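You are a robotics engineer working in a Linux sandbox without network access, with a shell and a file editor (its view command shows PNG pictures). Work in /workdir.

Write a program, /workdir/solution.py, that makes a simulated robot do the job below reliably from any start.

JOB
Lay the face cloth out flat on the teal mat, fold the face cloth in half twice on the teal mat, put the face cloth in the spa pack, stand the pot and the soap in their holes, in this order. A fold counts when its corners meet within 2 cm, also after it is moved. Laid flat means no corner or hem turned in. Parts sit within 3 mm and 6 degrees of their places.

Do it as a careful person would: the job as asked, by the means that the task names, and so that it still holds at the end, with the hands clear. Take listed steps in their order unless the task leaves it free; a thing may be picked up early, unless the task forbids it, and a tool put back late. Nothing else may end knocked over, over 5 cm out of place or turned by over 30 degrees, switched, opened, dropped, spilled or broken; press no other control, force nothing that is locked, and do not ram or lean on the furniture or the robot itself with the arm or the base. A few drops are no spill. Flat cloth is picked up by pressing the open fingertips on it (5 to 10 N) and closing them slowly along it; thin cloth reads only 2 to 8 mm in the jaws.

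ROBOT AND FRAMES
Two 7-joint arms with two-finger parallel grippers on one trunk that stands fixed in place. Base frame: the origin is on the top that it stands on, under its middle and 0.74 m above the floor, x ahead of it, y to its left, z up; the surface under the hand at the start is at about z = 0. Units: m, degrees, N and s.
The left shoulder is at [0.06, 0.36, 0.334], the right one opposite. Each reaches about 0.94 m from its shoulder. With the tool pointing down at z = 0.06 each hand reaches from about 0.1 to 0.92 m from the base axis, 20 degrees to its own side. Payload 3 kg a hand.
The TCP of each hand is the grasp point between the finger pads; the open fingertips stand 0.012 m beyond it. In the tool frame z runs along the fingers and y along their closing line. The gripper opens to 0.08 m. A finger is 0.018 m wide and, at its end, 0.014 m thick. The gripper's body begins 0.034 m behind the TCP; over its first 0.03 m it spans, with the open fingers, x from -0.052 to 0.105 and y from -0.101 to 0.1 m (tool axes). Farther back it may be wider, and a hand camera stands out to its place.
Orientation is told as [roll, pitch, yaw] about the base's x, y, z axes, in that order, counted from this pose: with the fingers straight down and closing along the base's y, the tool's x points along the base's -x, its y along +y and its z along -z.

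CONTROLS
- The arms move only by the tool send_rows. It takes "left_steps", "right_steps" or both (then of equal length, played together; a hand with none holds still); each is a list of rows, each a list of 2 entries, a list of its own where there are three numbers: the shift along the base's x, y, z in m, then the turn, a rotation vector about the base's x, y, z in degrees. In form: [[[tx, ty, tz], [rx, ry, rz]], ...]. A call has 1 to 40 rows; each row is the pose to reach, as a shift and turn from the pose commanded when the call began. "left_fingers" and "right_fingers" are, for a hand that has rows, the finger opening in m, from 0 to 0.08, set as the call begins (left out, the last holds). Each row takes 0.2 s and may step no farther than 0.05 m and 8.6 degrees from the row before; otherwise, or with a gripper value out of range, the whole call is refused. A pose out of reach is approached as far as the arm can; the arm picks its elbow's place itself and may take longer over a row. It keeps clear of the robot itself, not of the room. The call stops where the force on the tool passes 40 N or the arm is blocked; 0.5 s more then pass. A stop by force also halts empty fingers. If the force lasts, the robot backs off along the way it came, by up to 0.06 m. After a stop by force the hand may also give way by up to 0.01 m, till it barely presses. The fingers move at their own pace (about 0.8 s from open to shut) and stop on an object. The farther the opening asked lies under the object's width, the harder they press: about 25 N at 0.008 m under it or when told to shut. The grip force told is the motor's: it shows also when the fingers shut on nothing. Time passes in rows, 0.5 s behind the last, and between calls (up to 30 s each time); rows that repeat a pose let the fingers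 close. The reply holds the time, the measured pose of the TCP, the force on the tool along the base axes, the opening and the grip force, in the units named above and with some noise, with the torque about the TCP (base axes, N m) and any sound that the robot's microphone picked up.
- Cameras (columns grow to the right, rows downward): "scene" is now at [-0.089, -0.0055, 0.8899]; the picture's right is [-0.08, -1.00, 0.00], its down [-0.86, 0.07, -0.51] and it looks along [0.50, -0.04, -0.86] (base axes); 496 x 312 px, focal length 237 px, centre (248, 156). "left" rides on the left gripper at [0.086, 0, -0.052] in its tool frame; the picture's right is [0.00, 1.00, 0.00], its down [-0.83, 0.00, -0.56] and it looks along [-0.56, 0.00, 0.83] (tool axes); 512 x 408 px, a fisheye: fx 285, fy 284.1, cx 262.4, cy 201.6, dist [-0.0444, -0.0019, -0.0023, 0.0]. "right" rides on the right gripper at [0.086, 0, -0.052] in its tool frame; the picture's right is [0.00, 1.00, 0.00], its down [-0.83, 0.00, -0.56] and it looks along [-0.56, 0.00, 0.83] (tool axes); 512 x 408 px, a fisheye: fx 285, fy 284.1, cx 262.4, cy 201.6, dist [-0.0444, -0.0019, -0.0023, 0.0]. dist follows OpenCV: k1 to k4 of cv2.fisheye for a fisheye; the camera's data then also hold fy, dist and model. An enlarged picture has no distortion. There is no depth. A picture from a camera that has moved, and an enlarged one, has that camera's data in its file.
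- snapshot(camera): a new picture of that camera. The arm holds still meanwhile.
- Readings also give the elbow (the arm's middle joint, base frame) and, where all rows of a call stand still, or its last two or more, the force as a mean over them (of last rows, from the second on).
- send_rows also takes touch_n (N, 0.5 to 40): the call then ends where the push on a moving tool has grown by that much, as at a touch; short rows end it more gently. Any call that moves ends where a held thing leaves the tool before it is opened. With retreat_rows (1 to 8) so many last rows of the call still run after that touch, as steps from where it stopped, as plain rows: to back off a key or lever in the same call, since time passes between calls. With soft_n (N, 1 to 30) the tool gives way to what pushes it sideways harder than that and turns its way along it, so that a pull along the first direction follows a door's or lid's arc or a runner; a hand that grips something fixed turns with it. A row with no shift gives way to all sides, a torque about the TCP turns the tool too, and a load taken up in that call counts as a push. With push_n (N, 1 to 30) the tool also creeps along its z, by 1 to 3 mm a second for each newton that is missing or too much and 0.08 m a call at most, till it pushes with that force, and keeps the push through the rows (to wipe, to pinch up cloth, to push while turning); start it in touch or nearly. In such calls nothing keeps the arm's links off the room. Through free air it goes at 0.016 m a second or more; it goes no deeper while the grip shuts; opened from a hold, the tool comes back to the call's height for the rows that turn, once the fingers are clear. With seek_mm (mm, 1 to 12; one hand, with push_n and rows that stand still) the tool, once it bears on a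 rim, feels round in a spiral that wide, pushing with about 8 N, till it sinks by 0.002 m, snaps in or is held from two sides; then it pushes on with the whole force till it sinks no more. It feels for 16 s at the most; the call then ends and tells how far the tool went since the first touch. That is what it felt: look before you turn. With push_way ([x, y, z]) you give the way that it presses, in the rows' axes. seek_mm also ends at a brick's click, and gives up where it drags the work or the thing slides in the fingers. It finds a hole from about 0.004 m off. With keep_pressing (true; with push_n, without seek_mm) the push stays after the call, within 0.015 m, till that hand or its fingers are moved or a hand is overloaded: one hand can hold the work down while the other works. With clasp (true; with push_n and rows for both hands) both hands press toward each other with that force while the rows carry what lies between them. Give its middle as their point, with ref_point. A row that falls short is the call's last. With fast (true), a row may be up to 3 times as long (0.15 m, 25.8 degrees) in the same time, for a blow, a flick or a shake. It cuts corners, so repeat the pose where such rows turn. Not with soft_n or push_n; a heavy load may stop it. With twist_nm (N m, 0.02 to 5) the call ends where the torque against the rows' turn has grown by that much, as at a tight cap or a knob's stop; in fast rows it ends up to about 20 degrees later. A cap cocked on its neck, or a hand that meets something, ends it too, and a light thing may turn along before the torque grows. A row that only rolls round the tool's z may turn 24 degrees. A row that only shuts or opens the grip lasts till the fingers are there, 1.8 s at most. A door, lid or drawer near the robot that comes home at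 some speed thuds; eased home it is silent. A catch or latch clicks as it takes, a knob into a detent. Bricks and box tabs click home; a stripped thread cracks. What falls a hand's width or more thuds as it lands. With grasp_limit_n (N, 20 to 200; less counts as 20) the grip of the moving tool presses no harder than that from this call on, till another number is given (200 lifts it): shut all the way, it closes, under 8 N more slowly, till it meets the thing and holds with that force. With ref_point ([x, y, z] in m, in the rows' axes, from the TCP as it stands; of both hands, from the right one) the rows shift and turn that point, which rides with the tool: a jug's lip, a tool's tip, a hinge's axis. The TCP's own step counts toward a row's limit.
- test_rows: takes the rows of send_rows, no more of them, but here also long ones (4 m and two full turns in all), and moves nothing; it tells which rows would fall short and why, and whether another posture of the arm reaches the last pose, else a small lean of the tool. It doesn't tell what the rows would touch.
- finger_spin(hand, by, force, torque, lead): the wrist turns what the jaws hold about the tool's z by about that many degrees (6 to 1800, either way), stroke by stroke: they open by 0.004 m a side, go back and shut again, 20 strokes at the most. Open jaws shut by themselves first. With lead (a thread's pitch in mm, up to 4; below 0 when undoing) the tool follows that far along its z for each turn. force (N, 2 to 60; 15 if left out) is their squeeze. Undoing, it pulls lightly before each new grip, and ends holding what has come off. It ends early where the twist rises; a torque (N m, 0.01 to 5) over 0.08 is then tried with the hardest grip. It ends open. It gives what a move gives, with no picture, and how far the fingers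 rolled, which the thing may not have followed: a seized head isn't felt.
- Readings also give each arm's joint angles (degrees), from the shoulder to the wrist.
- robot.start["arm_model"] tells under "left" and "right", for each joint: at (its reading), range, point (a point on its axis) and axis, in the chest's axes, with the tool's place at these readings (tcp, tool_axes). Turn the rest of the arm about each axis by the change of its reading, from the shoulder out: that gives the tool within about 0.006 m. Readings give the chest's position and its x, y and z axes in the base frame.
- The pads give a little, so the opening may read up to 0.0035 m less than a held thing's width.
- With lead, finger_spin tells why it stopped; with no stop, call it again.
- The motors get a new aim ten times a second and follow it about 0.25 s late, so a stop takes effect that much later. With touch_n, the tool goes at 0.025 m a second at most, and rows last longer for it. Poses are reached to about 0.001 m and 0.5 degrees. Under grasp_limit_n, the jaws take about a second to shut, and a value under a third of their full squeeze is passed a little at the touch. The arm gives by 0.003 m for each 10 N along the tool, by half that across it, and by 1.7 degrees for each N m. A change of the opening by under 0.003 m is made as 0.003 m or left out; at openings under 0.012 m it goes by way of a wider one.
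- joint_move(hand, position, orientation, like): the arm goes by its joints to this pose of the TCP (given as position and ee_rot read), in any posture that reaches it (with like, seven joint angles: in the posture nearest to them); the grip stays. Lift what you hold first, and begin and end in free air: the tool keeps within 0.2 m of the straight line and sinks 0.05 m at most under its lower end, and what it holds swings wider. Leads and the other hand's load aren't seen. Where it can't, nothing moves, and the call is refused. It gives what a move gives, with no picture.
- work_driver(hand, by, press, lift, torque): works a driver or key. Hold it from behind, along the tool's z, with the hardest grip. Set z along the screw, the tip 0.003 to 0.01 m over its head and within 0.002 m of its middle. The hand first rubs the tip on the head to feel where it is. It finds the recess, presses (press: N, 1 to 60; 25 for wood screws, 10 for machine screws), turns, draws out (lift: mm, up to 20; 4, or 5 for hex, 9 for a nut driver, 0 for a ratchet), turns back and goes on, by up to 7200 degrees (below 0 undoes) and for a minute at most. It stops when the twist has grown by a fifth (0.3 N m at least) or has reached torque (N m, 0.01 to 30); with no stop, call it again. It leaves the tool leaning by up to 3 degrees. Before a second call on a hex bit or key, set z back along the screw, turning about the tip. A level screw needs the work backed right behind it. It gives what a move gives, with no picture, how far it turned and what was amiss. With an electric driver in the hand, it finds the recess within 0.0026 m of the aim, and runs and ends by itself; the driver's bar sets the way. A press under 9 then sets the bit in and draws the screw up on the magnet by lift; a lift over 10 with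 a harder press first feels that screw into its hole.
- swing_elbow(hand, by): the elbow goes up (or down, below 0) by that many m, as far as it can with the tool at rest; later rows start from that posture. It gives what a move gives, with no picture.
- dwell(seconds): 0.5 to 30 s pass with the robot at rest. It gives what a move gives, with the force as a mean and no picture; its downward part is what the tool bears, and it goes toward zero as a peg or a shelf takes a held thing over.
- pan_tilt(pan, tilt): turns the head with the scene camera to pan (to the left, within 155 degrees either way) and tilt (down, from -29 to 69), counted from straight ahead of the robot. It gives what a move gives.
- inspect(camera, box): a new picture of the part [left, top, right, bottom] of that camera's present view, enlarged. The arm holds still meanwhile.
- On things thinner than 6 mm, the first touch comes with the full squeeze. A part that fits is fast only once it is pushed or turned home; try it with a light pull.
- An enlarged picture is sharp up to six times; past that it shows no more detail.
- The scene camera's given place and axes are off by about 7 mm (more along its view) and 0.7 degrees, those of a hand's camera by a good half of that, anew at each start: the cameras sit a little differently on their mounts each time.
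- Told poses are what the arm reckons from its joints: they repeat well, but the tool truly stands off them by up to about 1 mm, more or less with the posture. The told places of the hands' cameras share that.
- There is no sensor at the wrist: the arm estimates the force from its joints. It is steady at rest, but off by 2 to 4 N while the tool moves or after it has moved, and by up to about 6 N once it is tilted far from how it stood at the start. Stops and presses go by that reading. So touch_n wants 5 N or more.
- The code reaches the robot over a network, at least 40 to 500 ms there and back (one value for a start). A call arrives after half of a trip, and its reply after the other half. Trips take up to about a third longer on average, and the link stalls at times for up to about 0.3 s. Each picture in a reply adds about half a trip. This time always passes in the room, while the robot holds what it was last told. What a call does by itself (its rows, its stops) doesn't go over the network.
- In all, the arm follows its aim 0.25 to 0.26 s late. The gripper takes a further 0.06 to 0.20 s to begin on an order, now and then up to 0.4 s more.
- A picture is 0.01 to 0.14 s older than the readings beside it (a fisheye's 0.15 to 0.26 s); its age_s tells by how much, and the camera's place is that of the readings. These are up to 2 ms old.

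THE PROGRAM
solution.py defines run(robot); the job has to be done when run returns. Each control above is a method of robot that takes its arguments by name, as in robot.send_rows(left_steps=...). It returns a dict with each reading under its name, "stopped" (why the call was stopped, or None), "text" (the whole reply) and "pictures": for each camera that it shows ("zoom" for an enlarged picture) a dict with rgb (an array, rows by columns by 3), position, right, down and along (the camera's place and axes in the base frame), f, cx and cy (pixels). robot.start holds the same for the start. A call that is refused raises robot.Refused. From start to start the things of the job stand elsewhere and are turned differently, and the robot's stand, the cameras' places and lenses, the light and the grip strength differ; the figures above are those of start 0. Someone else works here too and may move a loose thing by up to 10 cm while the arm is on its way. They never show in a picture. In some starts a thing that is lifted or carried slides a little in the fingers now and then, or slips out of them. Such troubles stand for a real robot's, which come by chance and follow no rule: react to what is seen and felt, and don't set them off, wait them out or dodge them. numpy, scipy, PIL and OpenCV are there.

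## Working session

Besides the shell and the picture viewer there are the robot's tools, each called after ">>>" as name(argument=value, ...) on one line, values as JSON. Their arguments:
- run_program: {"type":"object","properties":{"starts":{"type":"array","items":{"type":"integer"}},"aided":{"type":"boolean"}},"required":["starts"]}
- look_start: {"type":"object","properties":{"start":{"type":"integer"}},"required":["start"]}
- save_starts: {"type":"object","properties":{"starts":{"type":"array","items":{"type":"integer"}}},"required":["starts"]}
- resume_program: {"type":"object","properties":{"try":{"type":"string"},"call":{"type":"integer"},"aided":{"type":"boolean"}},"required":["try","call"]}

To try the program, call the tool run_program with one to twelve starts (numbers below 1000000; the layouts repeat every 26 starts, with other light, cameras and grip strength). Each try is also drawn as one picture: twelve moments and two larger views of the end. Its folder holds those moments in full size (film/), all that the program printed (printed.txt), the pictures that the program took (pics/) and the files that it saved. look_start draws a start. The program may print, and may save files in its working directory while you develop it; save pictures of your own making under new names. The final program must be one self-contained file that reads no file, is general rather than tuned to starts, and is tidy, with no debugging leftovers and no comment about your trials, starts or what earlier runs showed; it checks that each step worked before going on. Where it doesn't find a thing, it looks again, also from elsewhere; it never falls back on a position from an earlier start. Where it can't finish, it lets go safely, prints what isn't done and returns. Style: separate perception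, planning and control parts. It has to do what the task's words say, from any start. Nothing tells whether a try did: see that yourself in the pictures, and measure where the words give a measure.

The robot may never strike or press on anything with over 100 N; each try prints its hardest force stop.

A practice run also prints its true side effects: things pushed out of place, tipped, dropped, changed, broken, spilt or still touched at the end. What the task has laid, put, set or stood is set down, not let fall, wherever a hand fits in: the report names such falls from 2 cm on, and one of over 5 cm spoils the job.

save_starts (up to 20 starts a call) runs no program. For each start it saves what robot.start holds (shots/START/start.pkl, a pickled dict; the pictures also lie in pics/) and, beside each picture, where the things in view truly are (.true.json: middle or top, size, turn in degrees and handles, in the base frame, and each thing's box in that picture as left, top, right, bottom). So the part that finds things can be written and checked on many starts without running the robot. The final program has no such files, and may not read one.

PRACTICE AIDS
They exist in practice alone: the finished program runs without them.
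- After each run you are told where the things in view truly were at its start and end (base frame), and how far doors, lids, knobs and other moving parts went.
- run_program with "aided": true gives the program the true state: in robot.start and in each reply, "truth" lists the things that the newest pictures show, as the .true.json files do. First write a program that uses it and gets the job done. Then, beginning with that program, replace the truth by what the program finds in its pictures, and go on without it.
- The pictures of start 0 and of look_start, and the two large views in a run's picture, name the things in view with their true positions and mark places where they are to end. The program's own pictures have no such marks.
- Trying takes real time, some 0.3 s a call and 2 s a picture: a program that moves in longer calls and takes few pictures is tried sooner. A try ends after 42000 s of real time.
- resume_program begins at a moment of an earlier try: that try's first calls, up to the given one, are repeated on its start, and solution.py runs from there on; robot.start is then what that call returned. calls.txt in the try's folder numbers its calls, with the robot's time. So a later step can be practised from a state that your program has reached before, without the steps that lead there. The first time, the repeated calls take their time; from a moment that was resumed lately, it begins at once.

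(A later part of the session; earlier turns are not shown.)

```bash
cd /workdir && tools/res.sh 017 2 28 80 106 5 31 57 83 12 38 11 63 | sed 's/along //; s/across //; s/, / /g'; cat tools/res.sh tools/mont.py tools/plans.py tools/geo.py
```

```text
== 2 w 0.0042;w 0.0042 0.007;
  first 0.065 0.83 0.033 [0.299 0.188 0.285 0.219];w 0.0042 0.0038;
  lay 1.0 0.011 [0.292 0.302 0.302 0.285];w 0.0035 0.0066;
  lay 1.0 0.007 [0.301 0.299 0.297 0.297];
  f1 variant 0;w 0.0046 0.0046;
  fold1 0.54 0.02 [-10.   6.  -1.] [-12.   4.   0.];w 0.0088;
  hang (0.055 0.003 0.075 0.045) [[66 29 -14] [58 40 -266] [81 16 -250] [71 25 -11]];
  half [-42.  36.  -2.] F [ 4. 30.];
  fold2 0.29 0.045 [4 13 -23 6] [-13 -13 29 -2] max 55;
  land [-16.  18.] bottom moved [0. 0.];w 0.0129;
  pack (0.07 0.015 0.05) 0.23 0.067 [9 -14 -10 14] [-19 -4 32 -9] max 54;
  off [-4. 15.];
== 28 w 0.0043;w 0.004 0.0047;
  first 0.065 0.76 0.045 [0.296 0.201 0.288 0.227];w 0.0043 0.0043;
  lay 1.0 0.013 [0.294 0.293 0.301 0.299];
  f1 variant 1;w 0.004 0.004;
  fold1 0.56 0.019 [-9.  4.  0.] [-16.   4.   0.];w 0.0083;
  hang (0.055 0.012 0.075 0.055) [[47 41 -42] [57 5 -258] [80 -10 -251] [62 43 -34]];
  half [-34.  20.   4.] F [-13.  26.];
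  fold2 0.27 0.051 [-3 8 -12 5] [-20 -7 27 -1] max 47;
  land [-20.  12.] bottom moved [0. 1.];w 0.0119;
  pack (0.08 0.012 0.055) 0.25 0.059 [2 11 -24 10] [-18 -9 30 -3] max 55;
  off [-3. 22.];
== 80 w 0.0079;w 0.0043 0.0058;
  first 0.065 0.78 0.044 [0.298 0.203 0.293 0.232];w 0.0068 0.004;
  lay 1.0 0.008 [0.294 0.302 0.301 0.294];
  f1 variant 2;w 0.004 0.0043;
  fold1 0.53 0.032 [23.  6. -2.] [22.  7. -4.];w 0.0108;
  hang (0.065 0.003 0.075 0.055) [[72 38 -14] [63 -19 -272] [79 -44 -244] [49 36 -6]];
  half [-32.  50.  -1.] F [ 2. 31.];
  fold2 0.28 0.033 [-2 19 -31 14] [10 -14 18 -13] max 59;
  land [-3. 20.] bottom moved [0. 0.];w 0.0122;
  pack (0.07 0.008 0.06) 0.53 0.055 [138 -153 -127 143] [6 2 37 -46] max 300;
  off [ -1. -48.];
== 106 w 0.004;w 0.004 0.0072;
  first 0.065 0.71 0.043 [0.3   0.183 0.291 0.217];w 0.004 0.0032;
  lay 1.0 0.008 [0.297 0.302 0.301 0.291];
  f1 variant 3;w 0.004 0.004;
  fold1 0.54 0.018 [-6.  6.  1.] [-14.   5.   0.];
  drag 0.021 [[-11.0 -2.0] [-12.0 -3.0] [-11.0 -3.0] [-11.0 -2.0]] [-6.  6.  1.] [-15.   5.   0.];w 0.008 0.02;
  hang (0.055 0.003 0.05 0.045) [[41 30 -11] [31 -21 -269] [68 -57 -253] [41 28 -2]];
  half [-43.  29.   3.] F [ 9. 34.];
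  fold2 0.3 0.043 [-1 14 -15 2] [-7 -19 24 1] max 51;
  land [-5.  9.] bottom moved [0. 0.];w 0.0124 0.02;
  pack (0.07 0.015 0.05) 0.28 0.046 [6 4 -13 3] [-8 -23 33 -1] max 58;
  off [ 1. 16.];
== 5 w 0.0046;w 0.0043 0.0054;
  first 0.065 0.75 0.045 [0.299 0.197 0.291 0.225];w 0.0041 0.0038;
  lay 1.0 0.007 [0.299 0.297 0.301 0.3  ];
  f1 variant 0;w 0.0046 0.0043;
  fold1 0.54 0.021 [-14.   4.   1.] [-16.   2.  -4.];w 0.0103;
  hang (0.055 0.012 0.05 0.055) [[45 19 -36] [44 -32 -252] [78 -51 -238] [51 23 -32]];
  half [-42.  38.   1.] F [20. 14.];
  fold2 0.3 0.05 [-16 32 -5 -10] [-5 -22 21 7] max 56;
  land [  1. -18.] bottom moved [-1.  0.];w 0.0103;
  pack (0.08 0.012 0.055) 0.48 0.055 [160 -114 -108 60] [8 -17 10 0] max 275;
  off [  1. -44.];
== 31 w 0.0047;w 0.0044 0.0078;
  first 0.065 0.82 0.022 [0.3   0.162 0.292 0.224];w 0.0042 0.0036;
  lay 1.0 0.008 [0.288 0.295 0.301 0.301];w 0.0088 0.0042;
  lay 1.0 0.008 [0.3   0.292 0.295 0.301];
  f1 variant 1;w 0.0047 0.0047;
  fold1 0.56 0.021 [-12.   4.  -2.] [-20.   5.   0.];w 0.0127;
  hang (0.065 0.003 0.05 0.045) [[39 26 -16] [57 38 -254] [68 -13 -249] [39 38 -4]];
  half [-17.  48.   7.] F [15. 10.];
  fold2 0.28 0.048 [-17 29 -21 8] [-5 -8 10 1] max 53;
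  land [-4.  0.] bottom moved [-1.  1.];w 0.0101;
  pack (0.07 0.008 0.06) 0.53 0.053 [143 -144 -142 143] [10 -26 4 13] max 288;
  off [  0. -52.];
== 57 w 0.0046;w 0.0044 0.0078;
  first 0.065 0.84 0.035 [0.3   0.166 0.28  0.227];w 0.0036 0.0062;
  lay 1.0 0.008 [0.299 0.301 0.301 0.297];
  f1 variant 2;w 0.0026 0.0042;
  fold1 0.52 0.019 [25. -1.  1.] [ 8.  2. -5.];w 0.0108;
  hang (0.05 0.003 0.035 0.045) [[46 16 -7] [44 21 -282] [54 -21 -260] [20 11 -19]];
  half [-32.  42.  -1.] F [24. 45.];
  fold2 0.29 0.043 [-9 23 -19 4] [14 -15 17 -18] max 52;
  land [-3.  5.] bottom moved [0. 1.];w 0.0084;
  pack (0.07 0.015 0.05) 0.53 0.052 [125 -146 -136 157] [42 -48 -10 17] max 309;
  off [-17. -61.];
== 83 w 0.0058;w 0.0054 0.005;
  first 0.065 0.84 0.046 [0.298 0.208 0.287 0.227];w 0.0037 0.0036;
  lay 1.0 0.008 [0.297 0.294 0.301 0.301];
  f1 variant 3;w 0.0043 0.0046;
  fold1 0.54 0.018 [-9.  4.  2.] [-15.   3.   0.];
  drag 0.019 [[-11.0 -3.0] [-11.0 -2.0] [-11.0 -2.0] [-10.0 -3.0]] [-10.   4.   1.] [-15.   3.   0.];w 0.0085 0.0196;
  hang (0.06 0.01 0.035 0.055) [[33 18 -38] [22 -17 -256] [65 -32 -244] [34 22 -29]];
  half [-15.  48.   0.] F [ 9. -8.];
  fold2 0.33 0.045 [-22 38 -10 -8] [-3 -6 8 1] max 60;
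  land [ -1. -21.] bottom moved [1. 0.];w 0.0046 0.0196;
  pack (0.08 0.012 0.055) 0.52 0.045 [130 -132 -136 138] [22 -49 -4 32] max 281;
  off [ -22. -100.];
== 12 w 0.004;w 0.0038 0.0041;
  first 0.065 0.98 0.032 [0.297 0.3   0.298 0.254];w 0.0036 0.0031;
  lay 1.0 0.008 [0.297 0.3   0.298 0.296];
  f1 variant 0;w 0.004 0.0041;
  fold1 0.55 0.018 [-8.  8.  0.] [-14.   2.  -2.];w 0.0068;
  hang (0.05 -0.004 0.06 0.04) [[54 15 -5] [37 -20 -286] [38 -56 -278] [66 10 2]];
  half [-25.  20.   4.] F [-15.  40.];
  fold2 0.27 0.049 [3 9 -12 0] [-9 -8 17 1] max 32;
  land [-6. 15.] bottom moved [2. 4.];w 0.0142;
  pack (0.07 0.008 0.06) 0.26 0.048 [4 4 -7 -1] [-4 -10 10 6] max 22;
  off [-1. 22.];
== 38 w 0.0051;w 0.0051 0.0043;
  first 0.065 0.93 0.019 [0.297 0.25  0.29  0.232];w 0.003 0.003;
  lay 1.0 0.007 [0.29  0.3   0.301 0.293];
  f1 variant 1;w 0.0043 0.0043;
  fold1 0.56 0.018 [-9.  5.  3.] [-17.   5.   0.];w 0.0081;
  hang (0.06 -0.004 0.06 0.045) [[31 33 -6] [47 17 -269] [56 -28 -265] [44 39 -10]];
  half [-33.  28.  -2.] F [ 7. 31.];
  fold2 0.29 0.034 [8 9 -20 4] [-9 -14 19 2] max 43;
  land [-6. 20.] bottom moved [0. 1.];w 0.017;
  pack (0.07 0.015 0.05) 0.25 0.054 [7 -11 -3 7] [-3 -14 11 8] max 28;
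  off [1. 9.];
== 11 w 0.0041;w 0.0037 0.0065;
  first 0.065 0.83 0.04 [0.296 0.163 0.287 0.226];w 0.0037 0.0061;
  lay 1.0 0.008 [0.295 0.3   0.302 0.294];
  f1 variant 2;w 0.0007 0.0041;   TXT stopped in row 3 (left hand): the held thing left the tool; the commanded pose is now the measured one;
  fold1 0.57 0.038 [-278.  -74.    0.] [ 20.  34. -35.];w 0.0024;
  hang (0.07 0.012 0.06 0.055) [[-12 -8 -238] [-14 -7 -208] [5 -27 -186] [40 -14 -218]];
  half [-22.  49.   0.] F [-53. -33.];
  fold2 0.32 0.073 [47 -4 -54 12] [-10 -32 -13 56] max 101;
  land [43. 68.] bottom moved [-3.  2.];w 0.0071;
  pack (0.08 0.012 0.055) 0.42 0.059 [-13 -72 -88 174] [-89 -41 35 94] max 280;
  off [   5. -112.];
== 63 w 0.0066;w 0.0059 0.0092;
  first 0.065 0.82 0.029 [0.295 0.168 0.29  0.229];w 0.0046 0.0075;
  lay 1.0 0.009 [0.298 0.296 0.303 0.3  ];
  f1 variant 3;w 0.0046 0.0046;
  fold1 0.54 0.019 [-11.   4.   1.] [-15.   4.  -3.];
  drag 0.017 [[-10.0 -2.0] [-10.0 -2.0] [-10.0 -2.0] [-10.0 -2.0]] [-11.   4.   2.] [-15.   4.  -3.];w 0.0084 0.0205;
  hang (0.048 0.008 0.06 0.045) [[55 23 -17] [49 -12 -269] [65 -61 -254] [60 19 -13]];
  half [-12.  42.   0.] F [-8. -5.];
  fold2 0.32 0.042 [-4 19 -22 6] [-6 0 11 -4] max 42;
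  land [-10.  11.] bottom moved [1. 1.];w 0.0117 0.0205;
  pack (0.07 0.008 0.06) 0.26 0.054 [4 32 -50 13] [9 15 -40 14] max 98;
  off [ -3. -14.];
#!/bin/bash
cd /workdir; N=$1; shift
for s in "$@"; do echo -n "== $s "; grep -E "^RES|^shut|TXT|Error" runs/${N}_start$s/log.txt | sed -E 's/^shut t ([0-9.]+) \|l [^w]*w([0-9.]+) g([0-9.]+) \|r [^w]*w([0-9.]+) g([0-9.]+)/w \2 \4/; s/ 0\.0(79|80|49|50|8|5)[0-9]?$//' | cut -c1-140 | tr '\n' ';' | sed 's/RES/\n /g'; echo; done
import sys,cv2,numpy as np
def montage(ims,cols,scale=1):
    ims=[cv2.resize(i,None,fx=scale,fy=scale,interpolation=cv2.INTER_CUBIC if scale>1 else cv2.INTER_AREA) if scale!=1 else i for i in ims]
    h=max(i.shape[0] for i in ims);w=max(i.shape[1] for i in ims)
    rows=(len(ims)+cols-1)//cols
    out=np.zeros((h*rows,w*cols,3),np.uint8)
    for k,i in enumerate(ims):
        out[(k//cols)*h:(k//cols)*h+i.shape[0],(k%cols)*w:(k%cols)*w+i.shape[1]]=i
    return out
if __name__=='__main__':
    out,cols,scale=sys.argv[1],int(sys.argv[2]),float(sys.argv[3])
    ims=[]
    for f in sys.argv[4:]:
        im=cv2.imread(f)
        cv2.putText(im,'/'.join(f.split('/')[-3::2])[-30:],(3,12),0,0.4,(0,255,255),1)
        ims.append(im)
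    cv2.imwrite(out,montage(ims,cols,scale))
import sys; sys.path.insert(0,'tools')
from geo import *
from mont import montage
out=sys.argv[1]; cols=int(sys.argv[2]); ims=[]
for d in sys.argv[3:]:
    L=[f for f in looks(d) if 'left' in f and os.path.exists(f[:-12]+'%03d_right.png'%(int(f[-12:-9])+1))]
    for f in L[-cols:]:
        a=load(f); b=load(f[:-12]+'%03d_right.png'%(int(f[-12:-9])+1)); c=(0.5,(a['position'][1]+b['position'][1])/2)
        A=plan(a,c,0.22,0.0016); B=plan(b,c,0.22,0.0016); h=A.shape[1]//2; A[:,h:]=B[:,h:]
        im=A[:,:,::-1].copy()
        cv2.putText(im,d.split('_')[-1]+' '+f.split('/')[-1][:3],(3,12),0,0.45,(0,255,255),1); ims.append(im)
    while len(ims)%cols: ims.append(np.zeros((10,10,3),np.uint8))
cv2.imwrite(out,montage(ims,cols))
import json,cv2,numpy as np,glob,os
def load(f):
    d=json.load(open(f[:-4]+'.json'))
    for k in ('position','right','down','along','dist'):
        if k in d: d[k]=np.array(d[k])
    d['rgb']=cv2.imread(f)[:,:,::-1].copy(); return d
def project(p,X):
    d=np.asarray(X,float)-p['position']
    x,y,z=d@p['right'],d@p['down'],d@p['along']
    if p.get('model')=='fisheye':
        r=np.hypot(x,y)+1e-12; t=np.arctan2(r,z); k=p['dist']
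        td=t*(1+k[0]*t**2+k[1]*t**4+k[2]*t**6+k[3]*t**8)
        return np.stack([p['cx']+p['f']*td*x/r,p['cy']+p['fy']*td*y/r],-1)
    return np.stack([p['cx']+p['f']*x/z,p['cy']+p['f']*y/z],-1)
def plan(p,c,half=0.22,res=0.001,z=0.005):
    n=int(2*half/res); g=(np.arange(n)-(n-1)/2)*res
    X=np.stack([c[0]-g[:,None]+0*g[None],c[1]-g[None]+0*g[:,None],np.full((n,n),z)],-1)
    uv=project(p,X).astype(np.float32)-0.5
    return cv2.remap(p['rgb'],uv[...,0],uv[...,1],cv2.INTER_LINEAR)
def looks(d):
    fs=sorted(glob.glob(d+'/pics/*.png')); out=[]
    for f in fs:
        if '000_' in f or 'scene' in f or 'zoom' in f: continue
        j=json.load(open(f[:-4]+'.json'))
        if j['position'][2]>0.3: out.append(f)
    return out
```

```bash
cd /workdir && ls runs/017_start38/pics | grep png | tr '\n' ' '; ls runs/017_start12/pics | grep png | tr '\n' ' '; python3 tools/mont.py view/m.png 4 0.8 $(ls runs/017_start38/pics/*.png | tail -11) && python3 -c "
import cv2; print(cv2.imread('view/m.png').shape)"
```

```text
000_left.png 000_right.png 000_scene.png 005_left.png 014_right.png 028_left.png 029_right.png 042_left.png 043_right.png 055_left.png 056_right.png 064_left.png 066_zoom.png 069_zoom.png 071_zoom.png 072_left.png 076_left.png 082_left.png 084_zoom.png 088_left.png 091_left.png 000_left.png 000_right.png 000_scene.png 005_left.png 013_right.png 027_left.png 028_right.png 042_left.png 043_right.png 055_left.png 056_right.png 064_left.png 067_zoom.png 069_zoom.png 072_zoom.png 073_left.png 076_left.png 083_left.png 085_zoom.png 089_left.png 092_left.png (978, 1640, 3)
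```

View /workdir/view/m.png

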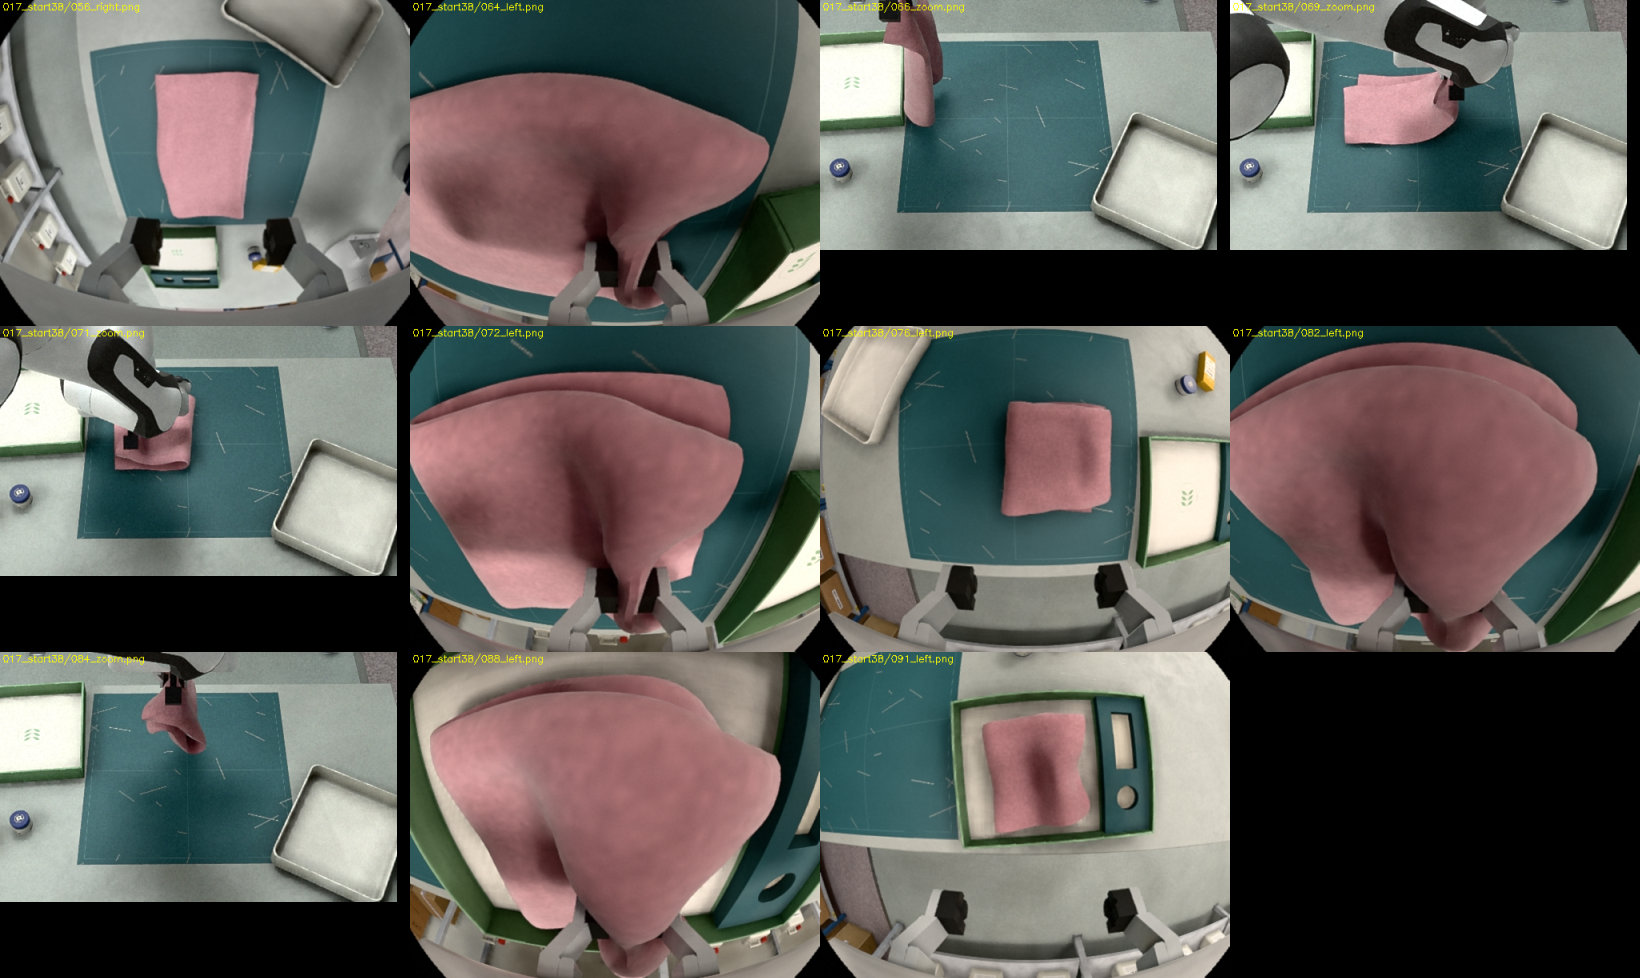

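```bash
cd /workdir && cat src/p6.py | cut -c1-260; tools/res.sh 013 2 28 54 80 5 31 57 83 11 37 12 38 | sed 's/along //; s/across //; s/, / /g' | grep -v -E "first|^  lay"
```

```text
VAR=[ # kind, over, w, end
 ('A',0.012,0.03,'back'),('A',0.012,0.03,'high'),('A',0.005,0.03,'mid'),('A',0.005,0.04,'back'),
 ('A',-0.003,0.035,'mid'),('A',-0.003,0.025,'mid'),('A',0.002,0.022,'high'),('B',0.010,0.03,'mid'),
 ('B',0.004,0.04,'mid'),('C',0.012,0.03,'mid'),('D',0.012,0.03,'mid'),('A',-0.008,0.045,'back')]
def pairk(c,sep,th,z,dy):
    e=unit(th); return (*(np.array(c)+e*sep/2),z,th-180+dy),(*(np.array(c)-e*sep/2),z,th-dy)
def pinch_var(r,a,b,cen,V):
    kind,over,w,_=V
    a=a[:2];b=b[:2]
    if a[1]<b[1]: a,b=b,a
    e=(a-b)/np.linalg.norm(a-b); n=np.array([e[1],-e[0]])
    if n@(cen[:2]-a)<0: n=-n
    th=ang(e); s=np.sign(n[0])
    if kind=='A': side,inn,dy=0.014,over+w/2,0
    if kind=='B': side,inn,dy=0.008+w/2,over,90
    if kind=='C': side=inn=(over+w/2)*0.707+0.004; dy=-45*s
    if kind=='D': side=inn=0.022; dy=45*s
    pl=a-e*side+n*inn; pr=b+e*side+n*inn
    sep=np.linalg.norm(pl-pr); m=(pl+pr)/2
    go(r,[pairk(m,sep,th,z,dy) for z in(0.07,0.035,0.017)],fingers={'left':w,'right':w})
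    pinch(r,['left','right'])
    return m,sep,th,n,dy,inn
def sides(c): return np.round([np.linalg.norm(c[i,:2]-c[(i+1)%4,:2]) for i in range(4)],3)
def run(robot):
    quiet()
    import time,os; T0=time.time(); st=int(os.getcwd().split('start')[-1])
    r=R(robot); V=VAR[STARTS.index(st)]; print('VAR',V)
    yc,c,t=first(robot,r,st)
    for k in range(2):
        i,j=[(0,1),(2,3)][k]
        m,sep,th,n,dy,inn=pinch_var(r,c[i],c[j],np.array(t['centre']),V)
        d=-1 if n[0]>0 else 1
        P=lambda x,z: pairk((x,yc),sep,90,z,dy)
        xe=0.5+d*(0.15-inn-0.012)
        go(r,[pairk(m,sep,th,0.06,dy),pairk(m+n*0.15,sep,th,0.25,dy),P(xe-d*0.31,0.33)]); r.show('up'); rep(r,'hang'); robot.snapshot(camera='right')
        L=[P(xe-d*0.30,0.29),P(xe-d*0.05,0.065)]
        L+={'back':[P(xe+d*0.012,0.048),P(xe+d*0.008,0.036),P(xe-d*0.008,0.022)],'high':[P(xe,0.052)],'mid':[P(xe,0.048),P(xe,0.034)]}[V[3]]
        go(r,L,step=0.035); r.show('laid'); rep(r,'held'); robot.snapshot(camera='right')
        go(r,[L[-1]],fingers={'left':0.05,'right':0.05}); robot.snapshot(camera='right')
        c,t=look(r,yc,'lay%d'%(k+2)); print('RES lay',V,t['lies_open'],t['top_z'],sides(c))
    m,sep,th,n,dy,inn=pinch_var(r,c[0],c[1],np.array(t['centre']),V)
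    tgt=(c[2][:2]+c[3][:2])/2; e=tgt-n*(inn+0.02)
    L=[pairk(m+(e-m)*f,sep,th,z,dy) for f,z in[(0.03,0.04),(0.25,0.09),(0.5,0.11),(0.75,0.09),(0.95,0.055),(1,0.04)]]
    go(r,L,step=0.025); r.show('folded'); rep(r,'held'); print('target',c[2],c[3])
    robot.snapshot(camera='right')
    go(r,[L[-1]],fingers={'left':0.05,'right':0.05}); robot.snapshot(camera='right')
    c,t=look(r,yc,'fold1'); print('RES fold',V,t['lies_open'],t['top_z'],np.round(c[0]-c[3],3),np.round(c[1]-c[2],3))
    # fold 2: right end onto left end
    cen=np.array(t['centre'][:2]); R_=(c[1,:2]+c[2,:2])/2; L_=(c[0,:2]+c[3,:2])/2
    n=(L_-R_)/np.linalg.norm(L_-R_); q=np.array([n[1],-n[0]])
    off=q*((cen-R_)@q)
    over,w=[(0.012,0.04),(0.004,0.04),(-0.004,0.045),(0.012,0.055)][STARTS.index(st)%4]
    inn=over+w/2; p=R_+off+n*inn; yaw=ang(n)-90
    via(r,{'left':[(0.45,0.3,0.29,-60)]})
    via(r,{'right':[(*p,z,yaw) for z in(0.08,0.04,0.022)]},fingers={'right':w}); pinch(r,['right'])
    e=L_+off-n*(inn+0.02)
    L=[(*(p+(e-p)*f),z,yaw) for f,z in[(0.03,0.045),(0.25,0.095),(0.5,0.115),(0.75,0.10),(0.95,0.065),(1,0.05)]]
    via(r,{'right':L[:3]},step=0.025); r.show('mid'); zoom(r,'mid')
    via(r,{'right':L[3:]},step=0.025); r.show('folded2'); zoom(r,'held')
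    via(r,{'right':[L[-1]]},fingers={'right':0.06})
    via(r,{'right':[here(r,'right',0.06)]})
    c,t=look(r,yc,'fold2'); print('RES fold2',over,w,t['lies_open'],t['top_z'],np.round(c-c.mean(0),3).tolist())
    print('real',time.time()-T0)
STARTS=[2,28,54,80,5,31,57,83,12,38,11,37]
== 2 w 0.0042;w 0.0042 0.0077;   TXT stopped in row 6 (right hand): the force on the tool changed by as much as was asked; the commanded pose now lies on the row's line ;w 0.0042 0.0038;
  fold ('A' 0.012 0.03 'back') 0.54 0.021 [ 0.01  -0.011  0.01 ] [-0.005  0.01   0.006];w 0.05 0.0066;
  fold2 0.012 0.04 0.25 0.049 [[0.003 0.015 -0.013] [-0.004 -0.016 0.022] [0.009 -0.024 0.015] [-0.007 0.026 -0.023]];
== 28 w 0.004;w 0.004 0.0043;   TXT stopped in row 6 (right hand): the force on the tool changed by as much as was asked; the commanded pose now lies on the row's line ;w 0.0036 0.0043;
  fold ('A' 0.012 0.03 'high') 0.52 0.021 [ 0.029 -0.006  0.004] [ 0.016 -0.001  0.002];w 0.0497 0.0076;
  fold2 0.004 0.04 0.3 0.034 [[0.015 -0.01 -0.004] [0.008 0.032 -0.003] [-0.005 -0.018 0.012] [-0.016 -0.004 -0.004]];
== 54 w 0.0043;w 0.004 0.0075;   TXT stopped in row 6 (left hand): the force on the tool changed by as much as was asked; the commanded pose now lies on the row's line a;w 0.007 0.0075;
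  fold ('A' 0.005 0.03 'mid') 0.48 0.067 [-0.005  0.229 -0.015] [-0.249 -0.036  0.057];   TXT stops so far: 1 the hardest at 105 N;   TXT stops so far: 1 the hardest at 105 N;   TXT stops so far: 1 the hardest at 105 N;   TXT stops so far: 1 the hardest at 105 N;w 0.0503 0.0095;   TXT stops so far: 1 the hardest at 105 N;   TXT stops so far: 1 the hardest at 105 N;   TXT stops so far: 1 the hardest at 105 N;   TXT stops so far: 1 the hardest at 105 N;   TXT stops so far: 1 the hardest at 105 N;
  fold2 -0.004 0.045 0.34 0.068 [[-0.062 0.154 -0.014] [-0.022 -0.088 0.023] [0.121 0.014 -0.003] [-0.037 -0.079 -0.007]];
== 80 w 0.0043;w 0.004 0.0079;   TXT stopped in row 6 (left hand): the force on the tool changed by as much as was asked; the commanded pose now lies on the row's line a;w 0.004 0.0043;
  fold ('A' 0.005 0.04 'back') 0.52 0.021 [ 0.022 -0.007  0.008] [ 0.003 -0.006  0.005];w 0.05 0.0112;
  fold2 0.012 0.055 0.23 0.054 [[0.011 0.003 -0.017] [0.002 0.002 0.024] [-0.0 -0.016 0.019] [-0.011 0.011 -0.026]];
== 5 w 0.0043;w 0.0041 0.0051;   TXT stopped in row 4 (left hand): the force on the tool changed by as much as was asked; the commanded pose now lies on the row's line a;w 0.0043 0.0043;
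  fold ('A' -0.003 0.035 'mid') 0.53 0.02 [0.017 0.002 0.014] [0.016 0.004 0.01 ];w 0.0494 0.0043;
  fold2 0.012 0.04 0.35 0.051 [[0.002 0.053 -0.002] [-0.018 0.015 0.032] [0.03 -0.119 -0.015] [-0.014 0.052 -0.016]];
== 31 w 0.0047;w 0.0044 0.0055;   TXT stopped in row 4 (left hand): the force on the tool changed by as much as was asked; the commanded pose now lies on the row's line a;w 0.0047 0.0013;   TXT stopped in row 3 (right hand): the held thing left the tool; the commanded pose is now the measured one;
  fold ('A' -0.003 0.025 'mid') 0.9 0.023 [-0.297 -0.006  0.   ] [-0.233 -0.002  0.004];w 0.0494 0.0049;
  fold2 0.004 0.04 0.46 0.051 [[-0.15 0.065 -0.008] [0.002 -0.059 0.011] [0.007 -0.083 0.005] [0.142 0.077 -0.008]];
== 57 w 0.0042;w 0.004 0.0098;   TXT stopped in row 4 (right hand): the force on the tool changed by as much as was asked; the commanded pose now lies on the row's line ;w 0.0026 0.0036;   TXT stopped in row 3 (left hand): the held thing left the tool; the commanded pose is now the measured one;
  fold ('A' 0.002 0.022 'high') 0.81 0.023 [-0.22  -0.035 -0.002] [-0.162 -0.029  0.   ];w 0.0496 0.0056;
  fold2 -0.004 0.045 0.42 0.044 [[-0.131 0.039 -0.008] [0.024 -0.049 0.005] [0.022 -0.074 0.01] [0.085 0.084 -0.006]];
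== 83 w 0.004;w 0.0039 0.0053;   TXT stopped in row 3 (right hand): the force on the tool changed by as much as was asked; the commanded pose now lies on the row's line ;w 0.0015 0.0067;
  fold ('B' 0.01 0.03 'mid') 0.43 0.046 [ 0.055 -0.205  0.006] [-0.262  0.078  0.004];   TXT stops so far: 4 the hardest at 60 N;   TXT stops so far: 4 the hardest at 60 N;   TXT stops so far: 4 the hardest at 60 N;   TXT stops so far: 4 the hardest at 60 N;w 0.0503 0.0083;   TXT stops so far: 4 the hardest at 60 N;   TXT stops so far: 4 the hardest at 60 N;   TXT stops so far: 4 the hardest at 60 N;   TXT stops so far: 4 the hardest at 60 N;   TXT stops so far: 4 the hardest at 60 N;
  fold2 0.012 0.055 0.3 0.049 [[-0.003 -0.066 -0.002] [-0.084 0.017 0.012] [0.051 -0.066 -0.006] [0.034 0.114 -0.006]];
== 11 w 0.0044;w 0.0044 0.0085;   TXT stopped in row 4 (left hand): the force on the tool changed by as much as was asked; the commanded pose now lies on the row's line a;w 0.0 0.0;   TXT stopped in row 3 (left hand): the held thing left the tool; the commanded pose is now the measured one;
  fold ('D' 0.012 0.03 'mid') 0.36 0.053 [-0.112  0.077  0.   ] [-0.048 -0.016  0.   ];w 0.0496 0.0082;
  fold2 -0.004 0.045 0.29 0.056 [[-0.093 0.068 -0.004] [0.038 -0.034 -0.002] [0.033 -0.025 0.01] [0.023 -0.008 -0.004]];
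== 37 w 0.0043;w 0.0039 0.0105;   TXT stopped in row 4 (right hand): the force on the tool changed by as much as was asked; the commanded pose now lies on the row's line ;w 0.0047 0.0043;
  fold ('A' -0.008 0.045 'back') 0.48 0.025 [ 0.101 -0.001  0.006] [-0.073 -0.009  0.013];w 0.0503 0.0105;
  fold2 0.012 0.055 0.27 0.051 [[0.064 -0.013 -0.007] [-0.032 0.027 -0.006] [0.007 -0.001 0.03] [-0.04 -0.013 -0.018]];
== 12 w 0.004;w 0.0038 0.004;   TXT stopped in row 7 (left hand): the force on the tool changed by as much as was asked; the commanded pose now lies on the row's line a;w 0.0034 0.0036;   TXT right hand out of reach approached as far as the arm can: row 1 (row 1: the arm can't take that pose from this posture; short by 0.0;
  fold ('B' 0.004 0.04 'mid') 0.55 0.02 [ 0.043 -0.009  0.003] [ 0.05  -0.001  0.   ];   TXT stops so far: 1 the hardest at 42 N;   TXT stops so far: 1 the hardest at 42 N;   TXT stops so far: 1 the hardest at 42 N;   TXT stops so far: 1 the hardest at 42 N;w 0.0499 0.0085;   TXT stops so far: 1 the hardest at 42 N;   TXT stops so far: 1 the hardest at 42 N;   TXT stops so far: 1 the hardest at 42 N;   TXT stops so far: 1 the hardest at 42 N;   TXT stops so far: 1 the hardest at 42 N;
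  fold2 0.012 0.04 0.31 0.039 [[0.022 -0.01 -0.004] [0.019 0.016 -0.004] [-0.02 -0.004 0.013] [-0.021 -0.002 -0.004]];
== 38 w 0.0041;w 0.0041 0.0043;   TXT stopped in row 7 (left hand): the force on the tool changed by as much as was asked; the commanded pose now lies on the row's line a;w 0.0 0.0035;   TXT stopped in row 3 (left hand): the held thing left the tool; the commanded pose is now the measured one;
  fold ('C' 0.012 0.03 'mid') 0.37 0.034 [-0.225  0.062  0.008] [ 0.036 -0.142 -0.018];w 0.0494 0.0081;
  fold2 0.004 0.04 0.27 0.06 [[-0.041 0.092 -0.008] [-0.037 -0.106 -0.012] [-0.049 0.03 0.03] [0.126 -0.016 -0.01]];
```

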